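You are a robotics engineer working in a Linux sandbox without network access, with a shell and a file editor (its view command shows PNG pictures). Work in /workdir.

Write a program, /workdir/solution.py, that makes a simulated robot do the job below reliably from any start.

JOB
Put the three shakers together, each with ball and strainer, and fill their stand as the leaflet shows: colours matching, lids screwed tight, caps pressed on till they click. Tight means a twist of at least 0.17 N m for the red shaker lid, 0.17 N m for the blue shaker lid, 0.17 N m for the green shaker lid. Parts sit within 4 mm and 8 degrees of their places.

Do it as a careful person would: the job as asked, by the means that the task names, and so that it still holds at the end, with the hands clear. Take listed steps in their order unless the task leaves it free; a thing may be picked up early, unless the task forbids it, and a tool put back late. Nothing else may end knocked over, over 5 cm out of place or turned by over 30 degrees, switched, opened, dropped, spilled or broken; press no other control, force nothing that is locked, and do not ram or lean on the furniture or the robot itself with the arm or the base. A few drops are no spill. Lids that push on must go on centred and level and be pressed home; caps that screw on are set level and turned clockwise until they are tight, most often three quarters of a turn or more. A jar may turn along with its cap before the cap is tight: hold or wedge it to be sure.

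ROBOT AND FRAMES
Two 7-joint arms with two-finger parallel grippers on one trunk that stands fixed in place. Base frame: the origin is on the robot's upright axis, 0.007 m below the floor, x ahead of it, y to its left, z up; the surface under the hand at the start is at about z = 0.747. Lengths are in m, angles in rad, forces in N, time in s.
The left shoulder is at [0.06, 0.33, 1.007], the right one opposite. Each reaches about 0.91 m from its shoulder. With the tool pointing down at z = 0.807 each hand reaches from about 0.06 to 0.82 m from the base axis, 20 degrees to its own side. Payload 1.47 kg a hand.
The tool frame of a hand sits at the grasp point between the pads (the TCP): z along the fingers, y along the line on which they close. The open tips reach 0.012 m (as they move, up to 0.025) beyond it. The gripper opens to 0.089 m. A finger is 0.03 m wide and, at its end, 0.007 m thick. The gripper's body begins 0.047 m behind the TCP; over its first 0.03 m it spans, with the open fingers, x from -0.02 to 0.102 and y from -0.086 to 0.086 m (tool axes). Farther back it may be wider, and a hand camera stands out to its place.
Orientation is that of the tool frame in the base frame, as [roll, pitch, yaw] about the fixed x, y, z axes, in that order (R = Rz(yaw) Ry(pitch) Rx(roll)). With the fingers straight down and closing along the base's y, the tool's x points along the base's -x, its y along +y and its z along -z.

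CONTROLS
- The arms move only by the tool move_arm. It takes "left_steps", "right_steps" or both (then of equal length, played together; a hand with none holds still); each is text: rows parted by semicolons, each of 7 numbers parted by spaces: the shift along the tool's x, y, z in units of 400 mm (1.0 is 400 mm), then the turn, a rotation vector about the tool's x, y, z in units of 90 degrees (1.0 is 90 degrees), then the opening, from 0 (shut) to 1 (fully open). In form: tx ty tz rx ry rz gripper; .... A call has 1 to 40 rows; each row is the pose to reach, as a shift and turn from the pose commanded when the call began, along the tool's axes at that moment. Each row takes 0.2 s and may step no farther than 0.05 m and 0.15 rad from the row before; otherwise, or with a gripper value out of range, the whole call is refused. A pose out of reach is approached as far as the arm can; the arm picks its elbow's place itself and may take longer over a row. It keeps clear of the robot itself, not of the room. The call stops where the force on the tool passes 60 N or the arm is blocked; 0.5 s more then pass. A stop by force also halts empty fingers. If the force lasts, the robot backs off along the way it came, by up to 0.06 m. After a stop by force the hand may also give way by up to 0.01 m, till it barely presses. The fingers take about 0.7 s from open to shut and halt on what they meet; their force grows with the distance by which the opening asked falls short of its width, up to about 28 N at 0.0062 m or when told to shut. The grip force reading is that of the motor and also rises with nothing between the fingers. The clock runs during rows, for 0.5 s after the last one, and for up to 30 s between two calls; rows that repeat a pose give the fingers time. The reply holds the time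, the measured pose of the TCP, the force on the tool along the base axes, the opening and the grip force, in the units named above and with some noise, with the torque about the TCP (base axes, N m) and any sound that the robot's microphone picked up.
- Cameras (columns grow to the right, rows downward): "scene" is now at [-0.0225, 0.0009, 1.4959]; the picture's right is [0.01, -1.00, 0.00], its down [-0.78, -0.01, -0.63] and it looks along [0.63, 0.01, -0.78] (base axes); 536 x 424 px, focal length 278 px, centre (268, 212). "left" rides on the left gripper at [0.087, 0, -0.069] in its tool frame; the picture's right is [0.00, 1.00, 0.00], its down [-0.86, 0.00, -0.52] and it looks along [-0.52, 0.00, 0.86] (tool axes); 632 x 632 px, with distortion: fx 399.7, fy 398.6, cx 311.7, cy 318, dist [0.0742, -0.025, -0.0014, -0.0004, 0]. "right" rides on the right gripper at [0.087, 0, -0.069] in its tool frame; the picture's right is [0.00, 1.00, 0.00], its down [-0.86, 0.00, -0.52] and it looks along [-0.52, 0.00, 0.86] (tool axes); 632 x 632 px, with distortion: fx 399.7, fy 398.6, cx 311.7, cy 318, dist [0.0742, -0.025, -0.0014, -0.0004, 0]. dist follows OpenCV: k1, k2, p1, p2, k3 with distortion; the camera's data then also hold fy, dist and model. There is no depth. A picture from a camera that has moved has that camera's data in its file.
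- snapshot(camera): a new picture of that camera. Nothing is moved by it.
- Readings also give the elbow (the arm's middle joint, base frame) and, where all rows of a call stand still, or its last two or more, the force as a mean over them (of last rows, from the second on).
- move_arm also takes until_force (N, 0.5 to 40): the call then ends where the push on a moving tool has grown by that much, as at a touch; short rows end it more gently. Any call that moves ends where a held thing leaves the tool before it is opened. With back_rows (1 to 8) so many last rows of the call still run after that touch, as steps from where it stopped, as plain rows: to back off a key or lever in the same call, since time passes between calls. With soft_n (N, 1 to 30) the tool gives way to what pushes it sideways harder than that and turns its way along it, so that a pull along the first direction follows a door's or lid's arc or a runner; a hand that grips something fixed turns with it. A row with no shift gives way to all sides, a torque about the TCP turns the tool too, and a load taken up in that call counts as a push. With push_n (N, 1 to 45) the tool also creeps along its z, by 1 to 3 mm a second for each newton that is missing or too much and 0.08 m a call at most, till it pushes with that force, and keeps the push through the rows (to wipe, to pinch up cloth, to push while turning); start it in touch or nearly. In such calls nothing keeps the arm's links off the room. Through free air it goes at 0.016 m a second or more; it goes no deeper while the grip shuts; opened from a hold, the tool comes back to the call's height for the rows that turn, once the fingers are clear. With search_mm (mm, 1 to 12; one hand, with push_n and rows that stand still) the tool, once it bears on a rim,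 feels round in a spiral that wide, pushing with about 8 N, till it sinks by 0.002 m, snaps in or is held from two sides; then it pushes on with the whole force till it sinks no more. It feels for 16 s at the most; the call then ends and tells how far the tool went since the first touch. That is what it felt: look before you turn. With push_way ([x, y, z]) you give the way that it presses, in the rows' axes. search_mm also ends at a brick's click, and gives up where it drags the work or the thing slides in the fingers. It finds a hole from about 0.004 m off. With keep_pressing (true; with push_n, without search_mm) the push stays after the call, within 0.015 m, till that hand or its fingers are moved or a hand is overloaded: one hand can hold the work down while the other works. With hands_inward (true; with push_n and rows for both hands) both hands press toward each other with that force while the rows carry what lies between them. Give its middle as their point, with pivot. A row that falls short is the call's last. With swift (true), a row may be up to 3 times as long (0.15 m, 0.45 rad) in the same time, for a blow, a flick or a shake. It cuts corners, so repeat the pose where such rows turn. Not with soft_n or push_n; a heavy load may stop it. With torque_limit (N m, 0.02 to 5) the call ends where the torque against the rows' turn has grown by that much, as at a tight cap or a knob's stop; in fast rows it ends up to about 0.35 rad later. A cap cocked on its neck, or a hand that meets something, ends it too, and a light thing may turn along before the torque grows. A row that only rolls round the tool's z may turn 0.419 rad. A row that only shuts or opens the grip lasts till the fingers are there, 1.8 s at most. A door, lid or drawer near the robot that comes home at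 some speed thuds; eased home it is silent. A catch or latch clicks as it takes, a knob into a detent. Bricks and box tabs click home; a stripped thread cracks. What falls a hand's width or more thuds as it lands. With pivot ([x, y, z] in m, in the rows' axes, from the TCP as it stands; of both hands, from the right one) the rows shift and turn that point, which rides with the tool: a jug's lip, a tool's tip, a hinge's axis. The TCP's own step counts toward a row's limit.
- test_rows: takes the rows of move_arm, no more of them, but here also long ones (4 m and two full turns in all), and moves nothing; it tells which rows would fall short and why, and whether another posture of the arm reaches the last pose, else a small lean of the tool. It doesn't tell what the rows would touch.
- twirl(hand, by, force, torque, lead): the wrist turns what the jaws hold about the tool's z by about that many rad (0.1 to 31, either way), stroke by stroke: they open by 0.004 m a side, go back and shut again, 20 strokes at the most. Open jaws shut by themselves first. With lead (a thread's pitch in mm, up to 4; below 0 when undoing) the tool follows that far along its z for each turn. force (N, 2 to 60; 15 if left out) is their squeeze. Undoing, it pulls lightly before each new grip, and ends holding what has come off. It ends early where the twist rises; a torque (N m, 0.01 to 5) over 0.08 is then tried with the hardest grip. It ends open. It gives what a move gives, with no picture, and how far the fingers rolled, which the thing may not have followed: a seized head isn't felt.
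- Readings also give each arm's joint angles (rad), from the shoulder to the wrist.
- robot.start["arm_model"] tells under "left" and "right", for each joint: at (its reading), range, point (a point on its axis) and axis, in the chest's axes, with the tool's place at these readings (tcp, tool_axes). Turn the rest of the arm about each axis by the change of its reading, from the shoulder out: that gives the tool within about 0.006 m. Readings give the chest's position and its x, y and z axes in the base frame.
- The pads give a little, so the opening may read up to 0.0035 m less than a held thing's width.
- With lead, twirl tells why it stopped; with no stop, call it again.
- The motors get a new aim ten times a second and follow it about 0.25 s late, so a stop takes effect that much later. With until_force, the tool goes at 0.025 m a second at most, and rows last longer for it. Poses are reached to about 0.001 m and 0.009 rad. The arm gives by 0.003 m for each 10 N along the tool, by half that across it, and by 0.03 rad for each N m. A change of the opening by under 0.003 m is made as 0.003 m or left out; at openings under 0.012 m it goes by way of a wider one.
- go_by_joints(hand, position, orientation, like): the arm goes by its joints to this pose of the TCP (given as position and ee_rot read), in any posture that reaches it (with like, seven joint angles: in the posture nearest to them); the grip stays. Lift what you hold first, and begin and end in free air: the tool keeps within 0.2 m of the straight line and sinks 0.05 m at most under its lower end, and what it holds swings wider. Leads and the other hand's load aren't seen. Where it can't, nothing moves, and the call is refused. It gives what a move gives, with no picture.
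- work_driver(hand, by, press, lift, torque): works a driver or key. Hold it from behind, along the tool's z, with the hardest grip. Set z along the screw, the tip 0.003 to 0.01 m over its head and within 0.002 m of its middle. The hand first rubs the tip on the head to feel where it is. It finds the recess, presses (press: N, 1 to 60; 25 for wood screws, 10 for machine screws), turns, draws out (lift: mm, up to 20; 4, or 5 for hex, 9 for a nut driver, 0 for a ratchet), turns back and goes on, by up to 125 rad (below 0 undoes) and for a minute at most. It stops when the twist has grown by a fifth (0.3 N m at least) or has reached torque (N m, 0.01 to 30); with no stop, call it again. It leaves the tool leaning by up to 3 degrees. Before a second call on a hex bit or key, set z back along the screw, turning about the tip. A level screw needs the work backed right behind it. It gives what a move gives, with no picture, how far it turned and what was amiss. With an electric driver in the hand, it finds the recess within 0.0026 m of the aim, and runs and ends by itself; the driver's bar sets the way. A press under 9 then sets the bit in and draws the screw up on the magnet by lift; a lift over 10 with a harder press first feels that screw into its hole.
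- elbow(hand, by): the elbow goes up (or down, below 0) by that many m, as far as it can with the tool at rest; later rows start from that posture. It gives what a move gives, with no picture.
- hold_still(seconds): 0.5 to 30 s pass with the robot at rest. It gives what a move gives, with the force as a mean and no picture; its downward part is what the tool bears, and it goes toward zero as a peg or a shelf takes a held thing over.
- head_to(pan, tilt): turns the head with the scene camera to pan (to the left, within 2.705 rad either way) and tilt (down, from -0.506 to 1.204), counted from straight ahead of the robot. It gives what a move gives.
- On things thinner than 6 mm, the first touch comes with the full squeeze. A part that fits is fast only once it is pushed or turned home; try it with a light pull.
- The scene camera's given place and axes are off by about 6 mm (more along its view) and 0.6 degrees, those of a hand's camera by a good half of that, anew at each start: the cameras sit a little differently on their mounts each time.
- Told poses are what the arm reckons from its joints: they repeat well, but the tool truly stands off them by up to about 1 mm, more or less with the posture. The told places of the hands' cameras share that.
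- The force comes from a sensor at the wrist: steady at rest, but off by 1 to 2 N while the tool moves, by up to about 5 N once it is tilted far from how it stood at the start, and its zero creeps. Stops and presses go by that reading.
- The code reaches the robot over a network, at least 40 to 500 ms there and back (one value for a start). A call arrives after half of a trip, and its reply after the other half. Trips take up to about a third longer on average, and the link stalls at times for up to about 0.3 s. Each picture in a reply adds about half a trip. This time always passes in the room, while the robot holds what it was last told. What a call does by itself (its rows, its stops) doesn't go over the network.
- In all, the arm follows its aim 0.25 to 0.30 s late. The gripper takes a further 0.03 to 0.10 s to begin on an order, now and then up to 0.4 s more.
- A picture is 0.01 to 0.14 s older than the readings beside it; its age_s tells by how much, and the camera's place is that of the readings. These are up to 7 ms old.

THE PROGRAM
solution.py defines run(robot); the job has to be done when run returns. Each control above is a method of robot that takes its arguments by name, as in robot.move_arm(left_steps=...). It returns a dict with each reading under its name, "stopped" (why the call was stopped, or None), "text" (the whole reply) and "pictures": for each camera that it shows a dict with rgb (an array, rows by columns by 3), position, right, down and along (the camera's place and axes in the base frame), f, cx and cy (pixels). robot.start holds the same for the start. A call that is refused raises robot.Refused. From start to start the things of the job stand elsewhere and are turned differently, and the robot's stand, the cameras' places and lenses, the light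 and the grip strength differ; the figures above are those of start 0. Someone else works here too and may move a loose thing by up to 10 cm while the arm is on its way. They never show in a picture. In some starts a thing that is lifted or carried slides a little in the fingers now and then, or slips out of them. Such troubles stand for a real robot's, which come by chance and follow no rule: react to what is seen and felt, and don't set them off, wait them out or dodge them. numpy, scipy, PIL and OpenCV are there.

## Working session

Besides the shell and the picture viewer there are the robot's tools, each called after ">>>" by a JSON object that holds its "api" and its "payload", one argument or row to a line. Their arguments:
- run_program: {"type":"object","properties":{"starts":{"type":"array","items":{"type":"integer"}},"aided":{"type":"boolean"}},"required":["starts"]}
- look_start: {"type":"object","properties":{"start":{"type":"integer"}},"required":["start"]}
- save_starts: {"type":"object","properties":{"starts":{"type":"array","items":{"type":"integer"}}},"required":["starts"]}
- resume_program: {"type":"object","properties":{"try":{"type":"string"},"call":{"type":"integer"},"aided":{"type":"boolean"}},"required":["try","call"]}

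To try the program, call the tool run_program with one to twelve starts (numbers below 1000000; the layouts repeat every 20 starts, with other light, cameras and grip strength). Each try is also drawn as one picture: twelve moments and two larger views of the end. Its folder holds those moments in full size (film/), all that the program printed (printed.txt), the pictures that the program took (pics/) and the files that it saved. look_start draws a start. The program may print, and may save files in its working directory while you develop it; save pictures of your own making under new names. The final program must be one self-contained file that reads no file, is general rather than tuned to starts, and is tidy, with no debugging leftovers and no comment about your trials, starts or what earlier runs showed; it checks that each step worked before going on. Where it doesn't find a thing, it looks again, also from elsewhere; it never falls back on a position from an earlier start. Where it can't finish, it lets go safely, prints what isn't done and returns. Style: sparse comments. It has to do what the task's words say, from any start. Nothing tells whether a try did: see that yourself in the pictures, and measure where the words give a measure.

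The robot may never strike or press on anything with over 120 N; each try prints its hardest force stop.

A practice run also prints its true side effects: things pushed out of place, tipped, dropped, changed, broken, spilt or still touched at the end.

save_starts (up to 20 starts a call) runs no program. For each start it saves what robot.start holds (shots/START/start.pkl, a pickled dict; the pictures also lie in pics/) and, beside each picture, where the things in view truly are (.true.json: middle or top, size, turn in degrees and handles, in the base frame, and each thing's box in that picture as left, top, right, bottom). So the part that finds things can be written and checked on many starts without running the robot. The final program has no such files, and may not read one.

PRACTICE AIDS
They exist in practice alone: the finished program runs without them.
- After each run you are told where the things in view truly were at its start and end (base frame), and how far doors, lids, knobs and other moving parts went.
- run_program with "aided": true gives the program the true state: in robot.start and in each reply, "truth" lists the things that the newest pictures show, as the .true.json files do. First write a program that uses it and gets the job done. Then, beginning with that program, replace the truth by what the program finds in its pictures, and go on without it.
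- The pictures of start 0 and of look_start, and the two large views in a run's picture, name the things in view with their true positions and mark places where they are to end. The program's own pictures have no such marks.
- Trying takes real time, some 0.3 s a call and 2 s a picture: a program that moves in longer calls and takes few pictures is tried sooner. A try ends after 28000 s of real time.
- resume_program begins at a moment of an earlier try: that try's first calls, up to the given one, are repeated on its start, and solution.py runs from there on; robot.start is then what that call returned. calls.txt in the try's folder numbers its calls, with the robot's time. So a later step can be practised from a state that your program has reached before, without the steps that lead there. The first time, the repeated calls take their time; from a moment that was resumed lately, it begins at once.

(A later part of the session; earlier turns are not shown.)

```bash
cd /workdir && ls -la . src dev data runs && cat src/a_model.py && cat src/b_vision.py
```

```text
.:
total 44
drwxr-xr-x  9 agent agent 4096 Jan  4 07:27 .
drwxr-xr-x 22 root  root  4096 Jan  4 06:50 ..
drwxr-xr-x 17 agent agent 4096 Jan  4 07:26 data
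drwxr-xr-x  2 agent agent 4096 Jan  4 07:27 dev
drwxr-xr-x  2 agent agent 4096 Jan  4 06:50 pics
drwxr-xr-x 22 agent agent 4096 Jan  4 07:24 runs
drwxr-xr-x 22 agent agent 4096 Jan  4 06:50 shots
-rw-r--r--  1 agent agent 3526 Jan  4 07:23 solution.py
drwxr-xr-x  2 agent agent 4096 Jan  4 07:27 src
drwxr-xr-x  3 agent agent 4096 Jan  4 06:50 start0

data:
total 68
drwxr-xr-x 17 agent agent 4096 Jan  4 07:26 .
drwxr-xr-x  9 agent agent 4096 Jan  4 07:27 ..
drwxr-xr-x  2 agent agent 4096 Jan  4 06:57 geo
drwxr-xr-x  2 agent agent 4096 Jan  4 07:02 geo2
drwxr-xr-x  2 agent agent 4096 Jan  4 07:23 geo3
drwxr-xr-x  2 agent agent 4096 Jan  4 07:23 geo4
drwxr-xr-x  2 agent agent 4096 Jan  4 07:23 geo5
drwxr-xr-x  2 agent agent 4096 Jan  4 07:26 sv0
drwxr-xr-x  2 agent agent 4096 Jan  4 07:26 sv21
drwxr-xr-x  2 agent agent 4096 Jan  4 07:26 sv22
drwxr-xr-x  2 agent agent 4096 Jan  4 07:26 sv23
drwxr-xr-x  2 agent agent 4096 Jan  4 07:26 sv24
drwxr-xr-x  2 agent agent 4096 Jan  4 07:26 sv25
drwxr-xr-x  2 agent agent 4096 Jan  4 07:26 sv26
drwxr-xr-x  2 agent agent 4096 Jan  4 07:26 sv27
drwxr-xr-x  2 agent agent 4096 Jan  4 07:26 sv28
drwxr-xr-x  2 agent agent 4096 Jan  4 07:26 sv29

dev:
total 8092
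drwxr-xr-x 2 agent agent    4096 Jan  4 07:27 .
drwxr-xr-x 9 agent agent    4096 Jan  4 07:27 ..
-rw-r--r-- 1 agent agent 1233015 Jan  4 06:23 a.png
-rw-r--r-- 1 agent agent 1236343 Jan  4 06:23 b.png
-rw-r--r-- 1 agent agent 1274982 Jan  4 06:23 c.png
-rw-r--r-- 1 agent agent    1715 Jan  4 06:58 camt.py
-rw-r--r-- 1 agent agent   42410 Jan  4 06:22 layouts.png
-rw-r--r-- 1 agent agent    1626 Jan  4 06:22 layouts.py
-rw-r--r-- 1 agent agent    2624 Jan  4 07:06 lib0.py
-rw-r--r-- 1 agent agent  958940 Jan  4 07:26 m.png
-rw-r--r-- 1 agent agent     766 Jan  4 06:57 mont.py
-rw-r--r-- 1 agent agent 3493872 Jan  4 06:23 scenes.png
-rw-r--r-- 1 agent agent    1029 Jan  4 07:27 t1.py
-rw-r--r-- 1 agent agent    1931 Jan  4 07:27 vt.py

runs:
total 88
drwxr-xr-x 22 agent agent 4096 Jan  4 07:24 .
drwxr-xr-x  9 agent agent 4096 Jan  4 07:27 ..
drwxr-xr-x  3 agent agent 4096 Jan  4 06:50 002_start1
drwxr-xr-x  2 agent agent 4096 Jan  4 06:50 003_start0
drwxr-xr-x  4 agent agent 4096 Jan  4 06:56 004_start0
drwxr-xr-x  4 agent agent 4096 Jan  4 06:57 005_start0
drwxr-xr-x  4 agent agent 4096 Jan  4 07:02 006_start0
drwxr-xr-x  4 agent agent 4096 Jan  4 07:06 007_start0
drwxr-xr-x  4 agent agent 4096 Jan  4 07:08 008_start0
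drwxr-xr-x  4 agent agent 4096 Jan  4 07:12 009_start0
drwxr-xr-x  4 agent agent 4096 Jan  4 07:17 010_start0
drwxr-xr-x  4 agent agent 4096 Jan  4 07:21 011_start0
drwxr-xr-x  4 agent agent 4096 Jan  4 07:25 012_start0
drwxr-xr-x  4 agent agent 4096 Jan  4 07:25 012_start21
drwxr-xr-x  4 agent agent 4096 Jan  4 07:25 012_start22
drwxr-xr-x  4 agent agent 4096 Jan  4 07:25 012_start23
drwxr-xr-x  4 agent agent 4096 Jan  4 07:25 012_start24
drwxr-xr-x  4 agent agent 4096 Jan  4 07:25 012_start25
drwxr-xr-x  4 agent agent 4096 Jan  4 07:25 012_start26
drwxr-xr-x  4 agent agent 4096 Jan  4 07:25 012_start27
drwxr-xr-x  4 agent agent 4096 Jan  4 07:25 012_start28
drwxr-xr-x  4 agent agent 4096 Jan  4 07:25 012_start29

src:
total 32
drwxr-xr-x 2 agent agent  4096 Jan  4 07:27 .
drwxr-xr-x 9 agent agent  4096 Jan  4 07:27 ..
-rw-r--r-- 1 agent agent  6963 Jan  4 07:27 a_model.py
-rw-r--r-- 1 agent agent 15668 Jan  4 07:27 b_vision.py
"""Puts the three shakers together and fills their stand, in the order of the leaflet."""
from dataclasses import dataclass, field, replace

import cv2
import numpy as np
from scipy.spatial.transform import Rotation

UP = np.array([0.0, 0.0, 1.0])
COLOURS = ("red", "blue", "green")
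SIDES = {"left": 1, "right": -1}
OPEN = 0.0887
CAMERA = np.array([0.087, 0.0, -0.069])

# Round parts are stacks of drums (radius, bottom, top); rings are edges (radius, height) on top,
# with a negative radius where the material lies outside.
DRUMS = {
    "cup": ((0.0238, 0.0, 0.141), (0.026, 0.141, 0.155)),
    "ball": ((0.0172, 0.0, 0.0344),),
    "strainer": ((0.0225, 0.0, 0.003), (0.006, 0.003, 0.021)),
    "lid": ((0.0298, 0.0, 0.028), (0.0095, 0.028, 0.042)),
    "cap": ((0.0134, 0.0, 0.018),),
    "tub": ((0.026, 0.0, 0.068), (0.027, 0.068, 0.084)),
    "shaker": ((0.0238, 0.0, 0.142), (0.0298, 0.142, 0.170), (0.0095, 0.170, 0.184)),
    "capped shaker": ((0.0238, 0.0, 0.142), (0.0298, 0.142, 0.170), (0.0134, 0.170, 0.188)),
}
RINGS = {
    "cup": ((-0.0234, 0.155),),
    "strainer": ((-0.0197, 0.003),),
    "lid": ((-0.0078, 0.042),),
    "shaker": ((-0.0078, 0.184),),
    "tub": ((0.027, 0.084),),
}
BOXES = {"stand": (0.178, 0.045, 0.032), "leaflet": (0.2, 0.16, 0.002)}
LEAFLET_LEAN = 0.96
HOLES = {"red": (-0.135, 0.0253), "blue": (-0.045, 0.0253), "green": (0.045, 0.0253), "white": (0.135, 0.0273)}
HOLE_FLOOR = 0.008


class Trouble(Exception):
    """A step went wrong; it may be tried again."""


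def unit(v):
    return v / np.maximum(np.linalg.norm(v, axis=-1, keepdims=True), 1e-12)


def turn(rotvec):
    return cv2.Rodrigues(np.asarray(rotvec, float))[0]


def gap(a, b):
    return float(np.hypot(a[0] - b[0], a[1] - b[1]))


def circle(radius, z, start=0.0, end=2 * np.pi, n=49):
    a = np.linspace(start, end, n)
    return np.stack([abs(radius) * np.cos(a), radius * np.sin(a), np.full(n, z)], -1)


def corners(xs, ys, zs):
    return np.array([(x, y, z) for x in xs for y in ys for z in zs])


def tip_length(width):
    """How far the finger tips stand beyond the TCP at this opening."""
    return np.sqrt(0.055 ** 2 - (width / 2 - 0.0089) ** 2) - 0.030


@dataclass(eq=False)
class Thing:
    kind: str
    colour: str
    foot: np.ndarray
    axes: np.ndarray = field(default_factory=lambda: np.eye(3))

    def __str__(self):
        return f"{self.colour} {self.kind}" if self.colour in COLOURS else self.kind

    @property
    def height(self):
        return BOXES[self.kind][2] if self.kind in BOXES else DRUMS[self.kind][-1][2]

    @property
    def radius(self):
        return np.hypot(*BOXES[self.kind][:2]) if self.kind in BOXES else max(d[0] for d in DRUMS[self.kind])

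    @property
    def lean(self):
        return np.arccos(np.clip(self.axes[2, 2], -1, 1))

    @property
    def middle(self):
        return self.at(self.height / 2)

    def at(self, height):
        return self.foot + height * self.axes[:, 2]

    def world(self, points):
        return points @ self.axes.T + self.foot

    def local(self, points):
        return (points - self.foot) @ self.axes

    def moved(self, step):
        """The thing shifted by step[:3] and turned about its middle by step[3:]."""
        axes = turn(step[3:]) @ self.axes
        return replace(self, foot=self.middle + step[:3] - axes[:, 2] * self.height / 2, axes=axes)

    def distance(self, points):
        q = self.local(points)
        if self.kind in BOXES:
            a, b, h = BOXES[self.kind]
            parts = [np.abs(q - UP * h / 2) - (a, b, h / 2)]
        elif self.kind == "ball":
            return np.linalg.norm(points - self.middle, axis=-1) - self.radius
        else:
            out = np.hypot(q[..., 0], q[..., 1])
            parts = [np.stack([out - r, np.abs(q[..., 2] - (z0 + z1) / 2) - (z1 - z0) / 2], -1)
                     for r, z0, z1 in DRUMS[self.kind]]
        return np.min([np.linalg.norm(np.maximum(d, 0), axis=-1) + np.minimum(d.max(-1), 0) for d in parts], axis=0)

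    def hides(self, points, eye, margin):
        """Which of the points lie behind this thing, seen from the eye."""
        hidden = np.zeros(len(points), bool)
        q = self.local(points)
        if self.kind == "stand":
            return (self.distance(points) < -0.001) if margin > 0 else hidden
        way = self.local(eye) - q
        rise = np.where(np.abs(way[:, 2]) < 1e-9, 1e-9, way[:, 2])
        nearest = -(q[:, :2] * way[:, :2]).sum(1) / ((way[:, :2] ** 2).sum(1) + 1e-12)
        for r, z0, z1 in DRUMS.get(self.kind, ()):
            t0, t1 = np.clip(np.sort([(z0 - margin - q[:, 2]) / rise, (z1 + margin - q[:, 2]) / rise], axis=0), 0, 1)
            closest = q[:, :2] + np.clip(nearest, t0, t1)[:, None] * way[:, :2]
            hidden |= (t1 > t0) & (np.linalg.norm(closest, axis=1) < r + margin)
        return hidden

    def outline(self, eye):
        """Lines (points in the thing's frame, ink) that run anticlockwise round the ink."""
        eye = self.local(eye)
        if self.kind in BOXES:
            a, b, h = BOXES[self.kind]
            ends = [(a, b, h), (-a, b, h), (-a, -b, h), (a, -b, h)]
            lines = [(np.linspace(ends[i - 1], ends[i], 30), self.colour) for i in range(4)]
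            if self.kind == "leaflet":
                return lines
            shows = (eye[0] < a, eye[1] < b, eye[0] > -a, eye[1] > -b)
            rims = [(circle(-r, h) + (x, 0, 0), "white") for x, r in HOLES.values()]
            return [line for line, shown in zip(lines, shows) if shown] + rims
        if self.kind == "ball":
            way = eye - UP * self.radius
            sine = self.radius / np.linalg.norm(way)
            across = unit(np.cross(way, (0.6, 0.8, 0.0)))
            frame = np.array([across, np.cross(unit(way), across), unit(way)])
            return [(circle(self.radius * np.sqrt(1 - sine ** 2), self.radius * sine) @ frame + UP * self.radius, "wire")]
        facing, away = np.arctan2(eye[1], eye[0]), np.hypot(eye[0], eye[1])
        lines = [circle(r, z) for r, z in RINGS.get(self.kind, ()) if eye[2] > z + 0.01]
        drums = DRUMS[self.kind]
        for i, (r, z0, z1) in enumerate(drums):
            if r < self.radius / 2 or (self.kind == "tub" and lines):
                continue
            half = np.arccos(min(1.0, r / max(away, 1e-9)))
            near, far = (facing - half, facing + half), (facing + half, facing + 2 * np.pi - half)
            top = circle(r, z1, *(far if eye[2] > z1 else near[::-1]), n=33)
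            bottom = circle(r, z0, *(far[::-1] if eye[2] < z0 else near), n=21)
            if i + 1 == len(drums) or drums[i + 1][0] < r:
                lines.append(top)
            if half > 0.3:
                n = 3 + int((z1 - z0) / 0.008)
                lines += [np.linspace(top[-1], bottom[0], n), np.linspace(bottom[-1], top[0], n)]
                lines += [bottom] if i == 0 else []
        return [(line, self.colour) for line in lines]


class Camera:
    """What has been learnt about a camera: its shift and turn on the mount, and its colour cast."""

    def __init__(self):
        self.mount = np.zeros(6)
        self.gains = np.ones(3, np.float32)


class View:
    def __init__(self, picture, camera, tool=None, width=OPEN):
        self.picture, self.camera, self.tool, self.width = picture, camera, tool, width
        self.told_axes = Rotation.from_matrix(np.array([picture[k] for k in ("right", "down", "along")]).T).as_matrix()
        self.told_eye = np.array(picture["position"], float)
        self.inks = {}
        self.clear = self.finger_mask()

    @property
    def eye(self):
        return self.told_eye + self.told_axes @ self.camera.mount[:3]

    def project(self, points, nudge=0.0):
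        pic, mount = self.picture, self.camera.mount + nudge
        q = ((points - self.told_eye) @ self.told_axes - mount[:3]) @ turn(mount[3:])
        depth = np.maximum(q[..., 2], np.hypot(q[..., 0], q[..., 1]) / 1.7)
        x, y = q[..., 0] / depth, q[..., 1] / depth
        k1, k2, p1, p2, k3 = pic.get("dist", (0, 0, 0, 0, 0))
        rr = x * x + y * y
        edge = np.minimum(rr, 1.5)
        k = 1 + edge * (k1 + edge * (k2 + edge * k3))
        u = pic["cx"] + pic["f"] * (x * k + 2 * p1 * x * y + p2 * (rr + 2 * x * x))
        v = pic["cy"] + pic.get("fy", pic["f"]) * (y * k + p1 * (rr + 2 * y * y) + 2 * p2 * x * y)
        return np.stack([u, v], -1)

    def finger_mask(self):
        mask = np.ones(self.picture["rgb"].shape[:2], np.uint8)
        if self.tool is not None:
            place, axes = self.tool
            y, z = self.width / 2, tip_length(self.width)
            pad = corners((-0.0155, 0.0155), (y, y + 0.008), (z, z - 0.05))
            back = corners((-0.0155, 0.0155), (y, y + 0.014), (z - 0.014, z - 0.05))
            link = np.vstack([corners((-0.013, 0.013), (y, y + 0.02), (z - 0.041, z - 0.07)),
                              corners((-0.013, 0.013), (y + 0.047,), (z - 0.065, z - 0.09))])
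            for side in (1, -1):
                for block in (pad, back, link):
                    hull = cv2.convexHull(self.project(block * (1, side, 1) @ axes.T + place).astype(np.int32))
                    cv2.fillConvexPoly(mask, hull, 0)
        margin = 7 if self.camera.mount.any() or self.tool is None else 31
        return cv2.erode(mask, np.ones((margin, margin), np.uint8)).astype(np.float32)

    def ink(self, name):
        """A picture that is high on things of the named colour."""
        if name not in self.inks:
            r, g, b = cv2.split(cv2.GaussianBlur(self.picture["rgb"].astype(np.float32), (0, 0), 0.8) * self.camera.gains)
            formulas = {"red": lambda: np.minimum(r - 2 * g + b, r - np.maximum(g, b)),
                        "green": lambda: g - np.maximum(r, b),
                        "blue": lambda: b - np.maximum(r, g),
                        "wood": lambda: np.minimum(r - b, 3 * np.minimum(g - b, r - g)),
                        "white": lambda: (r + g + b) / 3}
            self.inks[name] = np.maximum(formulas[name](), 0)
        return self.inks[name]

    def pixel_size(self, point):
        return np.linalg.norm(point - self.eye) / self.picture["f"]


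def sample(image, pixels):
    pixels = pixels.astype(np.float32).reshape(len(pixels), -1, 2)
    return cv2.remap(image, pixels[..., 0], pixels[..., 1], cv2.INTER_LINEAR)


def disc(radius):
    size = 2 * int(round(radius)) + 1
    return cv2.getStructuringElement(cv2.MORPH_ELLIPSE, (size, size))


class Plan:
    """A view drawn onto a level plane, as if seen from straight above."""

    def __init__(self, view, z, centre, half, step=0.001):
        self.view, self.z, self.step = view, z, step
        self.origin = np.array(centre[:2]) - half
        grid = np.mgrid[:int(2 * half / step), :int(2 * half / step)].T * step + self.origin
        self.pixels = view.project(np.dstack([grid, np.full(grid.shape[:2], z)]))
        self.clear = sample(view.clear, self.pixels) > 0.99
        self.light = self.ink("white")

    def ink(self, name):
        return sample(self.view.ink(name), self.pixels)

    def share(self, name):
        return self.ink(name) / (self.light + 6) * self.clear

    def point(self, cell):
        return np.array([*(self.origin + np.array(cell) * self.step), self.z])

    def shadow(self, thing):
        """The cells that the thing covers."""
        mask, eye = np.zeros(self.clear.shape, np.uint8), self.view.eye
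        for r, z0, z1 in DRUMS[thing.kind]:
            way = thing.world(np.vstack([circle(r, z0, n=25), circle(r, z1, n=25)])) - eye
            cells = (eye[:2] + way[:, :2] * (self.z - eye[2]) / np.minimum(way[:, 2:], -0.01) - self.origin) / self.step
            cv2.fillConvexPoly(mask, cv2.convexHull(np.round(cells).astype(np.int32)), 1)
        return (mask > 0) & self.clear

    def ring_match(self, radii):
        """How well each cell does as the centre of rings that are bright inside (outside, if negative)."""
        log = np.log(self.light + 8)
        slope = np.dstack([cv2.Sobel(log, -1, 1, 0), cv2.Sobel(log, -1, 0, 1)]) / 8
        slope *= (cv2.erode(self.clear.astype(np.uint8), disc(2)) / (np.linalg.norm(slope, axis=2) + 0.025))[..., None]
        n = int(max(np.abs(radii)) / self.step) + 3
        way = np.mgrid[-n:n + 1, -n:n + 1].T
        bands = sum(np.sign(r) * np.exp(-(np.linalg.norm(way, axis=2) - abs(r) / self.step) ** 2) for r in radii)
        kernel = -unit(way) * (bands / np.abs(bands).sum())[..., None]
        return sum(cv2.filter2D(slope[..., i], -1, kernel[..., i]) for i in (0, 1))

    def peaks(self, score, least, apart=0.015):
        best = cv2.dilate(score, np.ones((2 * int(apart / self.step) + 1,) * 2, np.uint8))
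        return [(float(score[r, c]), self.point((c, r))) for r, c in np.argwhere((score >= best) & (score > least))]


def spot_coloured(plan, colour, kinds):
    """Things of one colour, told apart by how their silhouettes cover the coloured patches."""
    mask = cv2.morphologyEx((plan.share(colour) > 0.17).astype(np.uint8), cv2.MORPH_OPEN, disc(2))
    found = []
    for contour in cv2.findContours(mask, cv2.RETR_EXTERNAL, cv2.CHAIN_APPROX_SIMPLE)[0]:
        if cv2.contourArea(contour) * plan.step ** 2 < 3e-4:
            continue
        patch = cv2.drawContours(np.zeros_like(mask), [contour], -1, 1, -1) > 0
        centre = plan.point(np.argwhere(patch).mean(0)[::-1])
        tried = []
        for kind in kinds:
            thing = Thing(kind, colour, centre)
            scale = 1 - thing.height / 2 / (plan.view.eye[2] - plan.z)
            thing.foot = centre + (1 - scale) * (plan.view.eye - centre) * (1, 1, 0)
            for _ in range(4):
                shadow = plan.shadow(thing)
                if not 0.4 < shadow.sum() / patch.sum() < 2.5:
                    break
                tried.append(((shadow & patch).sum() / (shadow | patch).sum(), thing))
                thing = replace(thing, foot=thing.foot + scale * (centre - plan.point(np.argwhere(shadow).mean(0)[::-1])))
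        score, thing = max(tried, key=lambda t: t[0], default=(0, None))
        if score > 0.7:
            found.append((score, thing))
    return found


def spot_balls(plan):
    log = np.log(plan.light + 10)
    smooth = cv2.medianBlur(np.clip(plan.light, 0, 255).astype(np.uint8), 9).astype(np.float32)
    busy = np.minimum(np.abs(log - np.log(smooth + 10)) / 0.1, 1)
    busy = np.where(cv2.erode(plan.clear.astype(np.uint8), disc(1)), busy, 0.3).astype(np.float32)
    out = np.linalg.norm(np.mgrid[-26:27, -26:27], axis=0) * plan.step
    inside, around = out < 0.0172, (out > 0.0175) & (out < 0.025)
    score = cv2.filter2D(busy, -1, inside / inside.sum() - around / around.sum())
    tinted = cv2.blur(sum(plan.share(name) for name in COLOURS + ("wood",)), (25, 25))
    return [(s, Thing("ball", "wire", p - UP * 0.0172)) for s, p in plan.peaks(score * (tinted < 0.16), 0.24)]


def spot(view, kind, floor, centre, half, colours=COLOURS):
    """Likely upright things of one kind that stand at the height floor, as (score, thing)."""
    if kind == "ball":
        return spot_balls(Plan(view, floor + 0.0172, centre, half))
    if kind in ("strainer", "tub"):
        z, radii, least = (0.003, (0.0225, -0.0195, 0.0135, -0.011), 0.3) if kind == "strainer" else (0.084, (0.027,), 0.42)
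        plan = Plan(view, floor + z, centre, half)
        return [(s, Thing(kind, "white", p - UP * z)) for s, p in plan.peaks(plan.ring_match(radii), least)]
    plan = Plan(view, floor, centre, half + 0.1, 0.0015)
    kinds = ("cap", "lid", "shaker" if "shaker" in kind else "cup")
    return [hit for colour in colours for hit in spot_coloured(plan, colour, kinds)]


@dataclass
class Edges:
    """Points of a thing's outline, with the edge that the picture shows near each."""
    view: View
    points: np.ndarray
    normals: np.ndarray
    targets: np.ndarray
    looked: int

    def errors(self, thing, nudge=0.0):
        return ((self.view.project(thing.world(self.points), nudge) - self.targets) * self.normals).sum(1)


def find_edges(view, thing, reach, others=()):
    reach = max(2.5, reach / view.pixel_size(thing.middle))
    offsets = np.arange(-np.ceil(reach) - 1.5, np.ceil(reach) + 1.6, 0.5)
    eye, parts, looked = view.eye, [], 0
    for line, ink in thing.outline(eye):
        points = (line[1:] + line[:-1]) / 2
        world = thing.world(points)
        pixels = view.project(world)
        normals = unit(np.diff(view.project(thing.world(line)), axis=0))[:, ::-1] * (-1, 1)
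        strips = pixels[:, None] + offsets[:, None] * normals[:, None]
        shown = sample(view.clear, strips).min(1) > 0.99
        if shown.any():
            shown &= ~thing.hides(world, eye, -0.0005)
            for other in others:
                shown &= ~other.hides(world, eye, 0.002)
        profile = sample(view.ink(ink), strips)
        fall = profile[:, :-2] - profile[:, 2:]
        before, here, after = fall[:, :-2], fall[:, 1:-1], fall[:, 2:]
        merit = here * (here >= before) * (here > after) * np.exp(-0.7 * (offsets[2:-2] / reach) ** 2)
        at = np.arange(len(points)), merit.argmax(1)
        shift = offsets[2:-2][at[1]] + 0.25 * (after[at] - before[at]) / np.maximum(2 * here[at] - before[at] - after[at], 1e-6)
        good = shown & (merit[at] > 0.6 + 0.012 * sample(view.ink("white"), pixels)[:, 0])
        parts.append((points[good], normals[good], (pixels + shift[:, None] * normals)[good]))
        looked += shown.sum()
    return Edges(view, *map(np.concatenate, zip(*parts)), looked)


def slopes(function):
    """Derivatives of a function of a small shift and turn."""
    here = function(np.zeros(6))
    return np.stack([(function(step) - here) / 1e-5 for step in np.eye(6) * 1e-5], -1)


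def robust_step(jacobian, errors, drift, spread):
    """The step that cancels the errors (pixels), held back by the expected spread of each unknown."""
    step, stiffness = np.zeros(len(spread)), 1 / np.maximum(spread, 1e-7) ** 2
    for scale in (4.0, 2.0, 1.0, 0.6, 0.6):
        weighted = jacobian.T / (1 + ((errors + jacobian @ step) / scale) ** 2)
        step = -np.linalg.solve(weighted @ jacobian + np.diag(stiffness), weighted @ errors + stiffness * drift)
    return step


def fit(views, thing, spread, reach=0.005, others=()):
    """Snaps a thing's outline onto the pictures. Gives the thing and the share of the outline that was found."""
    drift = np.zeros(6)
    for share in (1, 0.7, 0.4, 0.2, 0.1):
        found = [find_edges(view, thing, reach * share, others) for view in views]

        def errors(step):
            return np.concatenate([edges.errors(thing.moved(step)) for edges in found])

        step = robust_step(slopes(errors), errors(np.zeros(6)), drift, np.array(spread, float))
        thing, drift = thing.moved(step), drift + step
    close = sum((np.abs(e.errors(thing)) < max(1.2, 0.0006 / e.view.pixel_size(thing.middle))).sum() for e in found)
    return thing, close / max(sum(edges.looked for edges in found), 30)


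def calibrate(views, things):
    """Adjusts the cameras' mounts, the table's height and the things' places until all views agree."""
    cameras = list(dict.fromkeys(view.camera for view in views))
    marks = [thing for thing in things if thing.kind in ("stand", "lid", "cap", "strainer", "tub")]
    first = 6 * len(cameras)
    spread = np.array(([0.003] * 3 + [0.006] * 3) * len(cameras) + [0.02] * (3 * len(marks) + 1))
    for reach in (0.008, 0.006, 0.004, 0.003, 0.002, 0.001, 0.001):
        rows, errors = [], []
        for i, thing in enumerate(marks):
            near = [other for other in things if other is not thing and gap(other.foot, thing.foot) < 2 * other.height + thing.radius]
            for view in views:
                edges = find_edges(view, thing, reach, near)
                if len(edges.points) < 20:
                    continue
                block, k = np.zeros((len(edges.points), len(spread))), 6 * cameras.index(view.camera)
                by_thing = slopes(lambda step: edges.errors(thing.moved(step)))
                block[:, k:k + 6] = slopes(lambda step: edges.errors(thing, step))
                block[:, first + 3 * i:first + 3 * i + 3] = by_thing[:, (0, 1, 5)] * (1, 1, thing.kind == "stand")
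                block[:, -1] = by_thing[:, 2]
                rows.append(block)
                errors.append(edges.errors(thing))
        drift = np.concatenate([camera.mount for camera in cameras] + [np.zeros(len(spread) - first)])
        step = robust_step(np.vstack(rows), np.concatenate(errors), drift, spread)
        for k, camera in enumerate(cameras):
            camera.mount = camera.mount + step[6 * k:6 * k + 6]
        for thing, (x, y, yaw) in zip(marks, step[first:-1].reshape(-1, 3)):
            thing.foot, thing.axes = thing.foot + (x, y, 0), turn(UP * yaw) @ thing.axes
        for thing in things:
            thing.foot = thing.foot + UP * step[-1]
    for view in views:
        view.clear = view.finger_mask()
    return np.median(np.abs(np.concatenate(errors)))


def balance_colours(views, floor):
    """Takes the table for grey."""
    for camera in {view.camera for view in views}:
        own, tones = [view for view in views if view.camera is camera], []
        for view in own:
            plan = Plan(view, floor, (0.56, 0.0), 0.16, 0.004)
            tones.append(sample(view.picture["rgb"], plan.pixels)[plan.clear] + 1.0)
        tones = np.vstack(tones)
        camera.gains = np.median(tones.mean(1, keepdims=True) / tones, axis=0).astype(np.float32)
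        for view in own:
            view.inks.clear()


def spot_stand(views, floor):
    """The best match of the stand's rectangle to the wood colour in all views; its ends may be swapped."""
    plans = [Plan(view, floor + BOXES["stand"][2], (0.66, 0.0), 0.6, 0.003) for view in views]
    seen = sum(plan.clear for plan in plans)
    wood = sum(np.clip(plan.share("wood") / 0.3 - 0.5, 0, 1) for plan in plans) / np.maximum(seen, 1)
    way, best = np.mgrid[-68:69, -68:69].T * plans[0].step, (0, None)
    for yaw in np.radians(np.arange(0, 180, 2)):
        out = (np.abs(way @ turn(UP * yaw)[:2, :2]) - BOXES["stand"][:2]).max(2)
        inside, around = (out < 0) & (out > -0.016), (out > 0) & (out < 0.016)
        score = cv2.filter2D(wood.astype(np.float32), -1, inside / inside.sum() - around / around.sum())
        _, top, _, cell = cv2.minMaxLoc(score)
        if top > best[0]:
            best = top, Thing("stand", "wood", plans[0].point(cell) - UP * BOXES["stand"][2], turn(UP * yaw))
    return best[1] if best[0] > 0.45 else None
```

```bash
cd /workdir && cat dev/lib0.py dev/vt.py dev/t1.py dev/mont.py dev/camt.py solution.py
```

```text
import numpy as np, time, json
from scipy.spatial.transform import Rotation as Rot
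def tool(yaw,tilt=0.0,roll=0.0):
    return (Rot.from_euler('z',yaw)*Rot.from_euler('y',-tilt)).as_matrix()@np.diag([1.,-1,-1])@Rot.from_euler('z',roll).as_matrix()
class B:
    def __init__(s,robot):
        s.robot=robot; s.r=robot.start; s.g={h:min(1,s.r[h+'_width']/0.0887) for h in('left','right')}
        for h in s.g:
            if s.r[h+'_finger_force']>8: s.g[h]=0
        s.truth=robot.start.get('truth')
    def pose(s,h): return np.array(s.r[h+'_position']), Rot.from_euler('xyz',s.r[h+'_ee_rot']).as_matrix()
    def say(s,h,tag=''):
        r=s.r
        extra=[l for l in r['text'].split('\n') if not l.startswith(('left_','right_','time_s','chest','head','left joints','right joints','truth'))]
        print(tag,r['time_s'],h[0],r[h+'_position'],'F',r[h+'_contact_force'],'T',r[h+'_torque'],'w',r[h+'_width'],r[h+'_finger_force'],extra or '')
    def go(s,h,p=None,R=None,g=None,d=None,step=0.04,rstep=0.12,hold=1,w=None,say='',**kw):
        p0,R0=s.pose(h)
        if p is None: p=p0+(0 if d is None else np.array(d))
        if R is None: R=R0
        if g is not None: s.g[h]=g
        dd=R0.T@(np.array(p)-p0)
        w=Rot.from_matrix(R0.T@R).as_rotvec() if w is None else np.array(w,float)
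        n=int(max(np.linalg.norm(dd)/step,np.linalg.norm(w)/rstep))+1
        n=min(n,40-hold)
        rows=[' '.join('%.5f'%v for v in [*(dd*i/n/0.4),*(w*i/n/(np.pi/2)),s.g[h]]) for i in list(range(1,n+1))+[n]*hold]
        s.r=s.robot.move_arm(**{h+'_steps':';'.join(rows)},**kw)
        if say or s.r['stopped'] or (np.linalg.norm(s.pose(h)[0]-p)>0.004 and not kw): s.say(h,say)
        return s.r
    def snap(s,c):
        r=s.robot.snapshot(camera=c); s.truth=r.get('truth'); return r['pictures'][c]
    def things(s):
        t=s.truth
        return t['things'] if isinstance(t,dict) else t
    def flip(s,h,p):
        s.go(h,p); s.go(h,w=[0,0,np.pi/2*(1 if h=='right' else -1)]); s.go(h,p,tool(0))
    def find(s,name,near=None):
        c=[t for t in s.things() if t['name']==name]
        if near is not None: c.sort(key=lambda t:np.linalg.norm(np.array(t['centre'][:2])-near[:2]))
        return c[0] if c else None
    def tell(s,*names,near=None,cam='scene'):
        s.snap(cam)
        for n in names:
            t=s.find(n,near); print('   ',t and {k:v for k,v in t.items() if k not in('box','size')})
def V(*a): return np.array(a,float)
def tl(b,*names,cam='left'):
    b.snap(cam); print('    ',' | '.join('%s %s y%s t%s'%(t['name'][-4:],t['centre'],t['yaw'],t['tilt']) for t in map(b.find,names) if t))
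import sys, glob, json, time
src=''.join(open(f).read() for f in sorted(glob.glob('/workdir/src/*.py')))
exec(compile(src,'solution_src','exec'))
from camt import load, hcat, vcat, save
KN={'shaker stand':('stand','wood'),'whisk ball':('ball','wire'),'strainer':('strainer','white'),'whey tub':('tub','white')}
def from_truth(t):
    n=t['name']
    if n in KN: k,c=KN[n]
    elif n.split()[0] in COLOURS and n.split()[-1] in DRUMS: c,k=n.split()[0],n.split()[-1]
    else: return None
    return Thing(k,c,np.array([*t['centre'][:2],t['foot_top_z'][0]]),turn(UP*np.radians(t['yaw'])) if k=='stand' else np.eye(3))
CAMR=np.array([[0,1,0],[-0.8555,0,-0.5178],[-0.5178,0,0.8555]]).T
def mkview(f,cams,width=OPEN):
    d=load(f); h='left' if 'left' in f else 'right'
    R=np.array([d['right'],d['down'],d['along']]).T@CAMR.T
    v=View(d,cams[h],(np.array(d['position'])-R@CAMERA,R),width); v.name=f.split('/')[-1]; return v
def survey(s):
    l=json.load(open(f'/workdir/data/sv{s}/log.json')); T={}
    for k,v in l.items():
        if k=='err': continue
        for t in (v['things'] if isinstance(v,dict) else v): T[(t['name'],tuple(t['centre']))]=t
    truth=[x for x in map(from_truth,T.values()) if x]
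    cams={h:Camera() for h in SIDES}
    fs=[f for f in sorted(glob.glob(f'/workdir/data/sv{s}/*.png')) if 'scene' not in f and '000_' not in f]
    if s==28: fs=[f for f in fs if 'left' in f]
    return [mkview(f,cams) for f in fs],truth,cams
def draw(v,things,scale=1,gain=1.3):
    im=(255*(v.picture['rgb']/255.)**(1/gain)).astype('u1').copy(); im[v.clear<0.5]=im[v.clear<0.5]//2+np.array([50,0,50],'u1')
    im=cv2.resize(im,None,fx=scale,fy=scale,interpolation=cv2.INTER_AREA if scale<1 else cv2.INTER_CUBIC)
    for t in things:
        for line,ink in t.outline(v.eye):
            cv2.polylines(im,[np.round(((v.project(t.world(line))+.5)*scale-.5)*8).astype('i4')],False,(255,255,0),1,cv2.LINE_AA,3)
    return im
from vt import *
for s in map(int,sys.argv[1:]):
    t0=time.time(); views,truth,cams=survey(s); fl=0.74
    balance_colours(views,fl)
    st=spot_stand(views,fl); ts=[t for t in truth if t.kind=='stand'][0]
    out={}
    for v in views:
        for k in ('ball','strainer','tub','cup'):
            for sc,t in spot(v,k,fl,v.eye,0.36):
                m=[x for x in truth if x.kind==t.kind and x.colour==t.colour and gap(x.foot,t.foot)<0.02]
                out.setdefault((t.kind,bool(m)),[]).append((round(sc,2),id(m[0]) if m else 0))
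    print(s,'T',ts.foot[2],'stand',np.round((st.foot-ts.foot)*1000),'%.0fs'%(time.time()-t0),[c.gains.round(2).tolist() for c in cams.values()][0][0])
    print('   ',' '.join('%s:%s/%.2f-%.2f F%d/%.2f'%(k,[sum(1 for _,i in out.get((k,True),[]) if i==id(x)) for x in truth if x.kind==k],min(out.get((k,True),[(0,0)]))[0],max(out.get((k,True),[(0,0)]))[0],len(out.get((k,False),[])),max(out.get((k,False),[(0,0)]))[0]) for k in ('ball','strainer','tub','cup','lid','cap')).replace(', ',''))
import sys
from PIL import Image, ImageDraw
import numpy as np
def mont(fs,out,cols=3,size=632,gain=1.0):
    rows=(len(fs)+cols-1)//cols
    W=Image.new('RGB',(cols*size,rows*size))
    for i,f in enumerate(fs):
        im=Image.open(f).convert('RGB') if isinstance(f,str) else Image.fromarray(f)
        if gain!=1: im=Image.fromarray((255*(np.array(im)/255.)**(1/gain)).astype('uint8'))
        k=size/max(im.size); im=im.resize((int(im.size[0]*k),int(im.size[1]*k)),Image.LANCZOS)
        if isinstance(f,str): ImageDraw.Draw(im).text((3,3),f.split('/')[-1],fill='yellow')
        W.paste(im,((i%cols)*size,(i//cols)*size))
    W.save(out)
if __name__=='__main__':
    mont(sys.argv[4:],'/workdir/dev/m.png',int(sys.argv[1]),int(sys.argv[2]),float(sys.argv[3]))
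import json, numpy as np, cv2
from PIL import Image
def load(f):
    f=f.replace('.png',''); d=json.load(open(f+'.json')); d['rgb']=np.array(Image.open(f+'.png').convert('RGB')); return d
def proj(d,P):
    R=np.array([d['right'],d['down'],d['along']]); q=(np.asarray(P)-d['position'])@R.T
    x,y=q[...,0]/q[...,2],q[...,1]/q[...,2]
    k1,k2,p1,p2,k3=d.get('dist',[0]*5); r=x*x+y*y; k=1+k1*r+k2*r*r+k3*r**3
    return np.stack([d['cx']+d['f']*(x*k+2*p1*x*y+p2*(r+2*x*x)), d['cy']+d.get('fy',d['f'])*(y*k+p1*(r+2*y*y)+2*p2*x*y)],-1)
def rect(d,o,u,v,ur,vr,s=8,grid=10,gain=1.5):
    U,V=np.meshgrid(np.arange(ur[0]*s,ur[1]*s)/s,np.arange(vr[1]*s,vr[0]*s,-1)/s)
    p=proj(d,np.array(o)+U[...,None]*np.array(u)/1000+V[...,None]*np.array(v)/1000).astype('f4')
    im=cv2.remap(d['rgb'],p[...,0],p[...,1],cv2.INTER_CUBIC); im=(255*(im/255.)**(1/gain)).astype('u1')
    ov=im.copy()
    for a in range(-400,400,grid):
        if ur[0]<=a<ur[1]: x=int((a-ur[0])*s); cv2.line(ov,(x,0),(x,im.shape[0]),(255,255,0),1); cv2.putText(im,str(a),(x+1,10),0,.35,(255,255,0))
        if vr[0]<a<=vr[1]: y=int((vr[1]-a)*s); cv2.line(ov,(0,y),(im.shape[1],y),(255,255,0),1); cv2.putText(im,str(a),(0,y-1),0,.35,(255,255,0))
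    return cv2.addWeighted(im,.75,ov,.25,0)
def side(d,o,ur,vr,**k):
    w=np.array(o)-d['position']; u=np.array([w[1],-w[0],0]); u/=np.linalg.norm(u)
    return rect(d,o,u,[0,0,1],ur,vr,**k)
def hcat(ims):
    h=max(i.shape[0] for i in ims); return np.hstack([np.pad(i,((0,h-i.shape[0]),(0,4),(0,0))) for i in ims])
def vcat(ims):
    w=max(i.shape[1] for i in ims); return np.vstack([np.pad(i,((0,4),(0,w-i.shape[1]),(0,0))) for i in ims])
def save(im,f='/workdir/dev/m.png'): Image.fromarray(im).save(f)
import numpy as np, time, json
from scipy.spatial.transform import Rotation as Rot
def tool(yaw,tilt=0.0,roll=0.0):
    return (Rot.from_euler('z',yaw)*Rot.from_euler('y',-tilt)).as_matrix()@np.diag([1.,-1,-1])@Rot.from_euler('z',roll).as_matrix()
class B:
    def __init__(s,robot):
        s.robot=robot; s.r=robot.start; s.g={h:min(1,s.r[h+'_width']/0.0887) for h in('left','right')}
        for h in s.g:
            if s.r[h+'_finger_force']>8: s.g[h]=0
        s.truth=robot.start.get('truth')
    def pose(s,h): return np.array(s.r[h+'_position']), Rot.from_euler('xyz',s.r[h+'_ee_rot']).as_matrix()
    def say(s,h,tag=''):
        r=s.r
        extra=[l for l in r['text'].split('\n') if not l.startswith(('left_','right_','time_s','chest','head','left joints','right joints','truth'))]
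        print(tag,r['time_s'],h[0],r[h+'_position'],'F',r[h+'_contact_force'],'T',r[h+'_torque'],'w',r[h+'_width'],r[h+'_finger_force'],extra or '')
    def go(s,h,p=None,R=None,g=None,d=None,step=0.04,rstep=0.12,hold=1,w=None,say='',**kw):
        p0,R0=s.pose(h)
        if p is None: p=p0+(0 if d is None else np.array(d))
        if R is None: R=R0
        if g is not None: s.g[h]=g
        dd=R0.T@(np.array(p)-p0)
        w=Rot.from_matrix(R0.T@R).as_rotvec() if w is None else np.array(w,float)
        n=int(max(np.linalg.norm(dd)/step,np.linalg.norm(w)/rstep))+1
        n=min(n,40-hold)
        rows=[' '.join('%.5f'%v for v in [*(dd*i/n/0.4),*(w*i/n/(np.pi/2)),s.g[h]]) for i in list(range(1,n+1))+[n]*hold]
        s.r=s.robot.move_arm(**{h+'_steps':';'.join(rows)},**kw)
        if say or s.r['stopped'] or (np.linalg.norm(s.pose(h)[0]-p)>0.004 and not kw): s.say(h,say)
        return s.r
    def snap(s,c):
        r=s.robot.snapshot(camera=c); s.truth=r.get('truth'); return r['pictures'][c]
    def things(s):
        t=s.truth
        return t['things'] if isinstance(t,dict) else t
    def flip(s,h,p):
        s.go(h,p); s.go(h,w=[0,0,np.pi/2*(1 if h=='right' else -1)]); s.go(h,p,tool(0))
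    def find(s,name,near=None):
        c=[t for t in s.things() if t['name']==name]
        if near is not None: c.sort(key=lambda t:np.linalg.norm(np.array(t['centre'][:2])-near[:2]))
        return c[0] if c else None
    def tell(s,*names,near=None,cam='scene'):
        s.snap(cam)
        for n in names:
            t=s.find(n,near); print('   ',t and {k:v for k,v in t.items() if k not in('box','size')})
def V(*a): return np.array(a,float)
def tl(b,*names,cam='left'):
    b.snap(cam); print('    ',' | '.join('%s %s y%s t%s'%(t['name'][-4:],t['centre'],t['yaw'],t['tilt']) for t in map(b.find,names) if t))
VIEWS=[(0.52,0.44,1.15,0.2,0.4),(0.76,0.32,1.15,0,0.7),(0.66,0.06,1.15,-0.4,0.55),(0.46,0.1,1.13,-1.9,0.3),(0.58,0.14,1.07,-0.3,0.0),(0.58,0.24,1.1,1.2,0.25),(0.45,0.25,1.08,-0.2,0.8)]
def run(robot):
    b=B(robot); log={}
    for h,s in(('left',1),('right',-1)):
        b.go(h,[*b.pose(h)[0][:2],1.1]); b.flip(h,[0.3,0.5*s,1.1])
    b.snap('scene'); log['scene']=b.things()
    for h,s in(('left',1),('right',-1)):
        for i,(x,y,z,yaw,t) in enumerate(VIEWS):
            R=tool(yaw*s,t); p=V(x,y*s,z)-R@V(0.087,0,-0.069)
            b.go(h,p,R,hold=2); b.snap(h); log[h+str(i)]=dict(things=b.things(),r={k:v for k,v in b.r.items() if k.startswith(h)})
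        if h=='right':
            e=[]
            for k in range(4): e.append(np.round((b.pose(h)[0]-p)*1000,1).tolist()); b.go(h,p,R)
            log['err']=e
        b.go(h,[0.3,0.5*s,1.1],tool(0))
    json.dump(log,open('log.json','w'))
```

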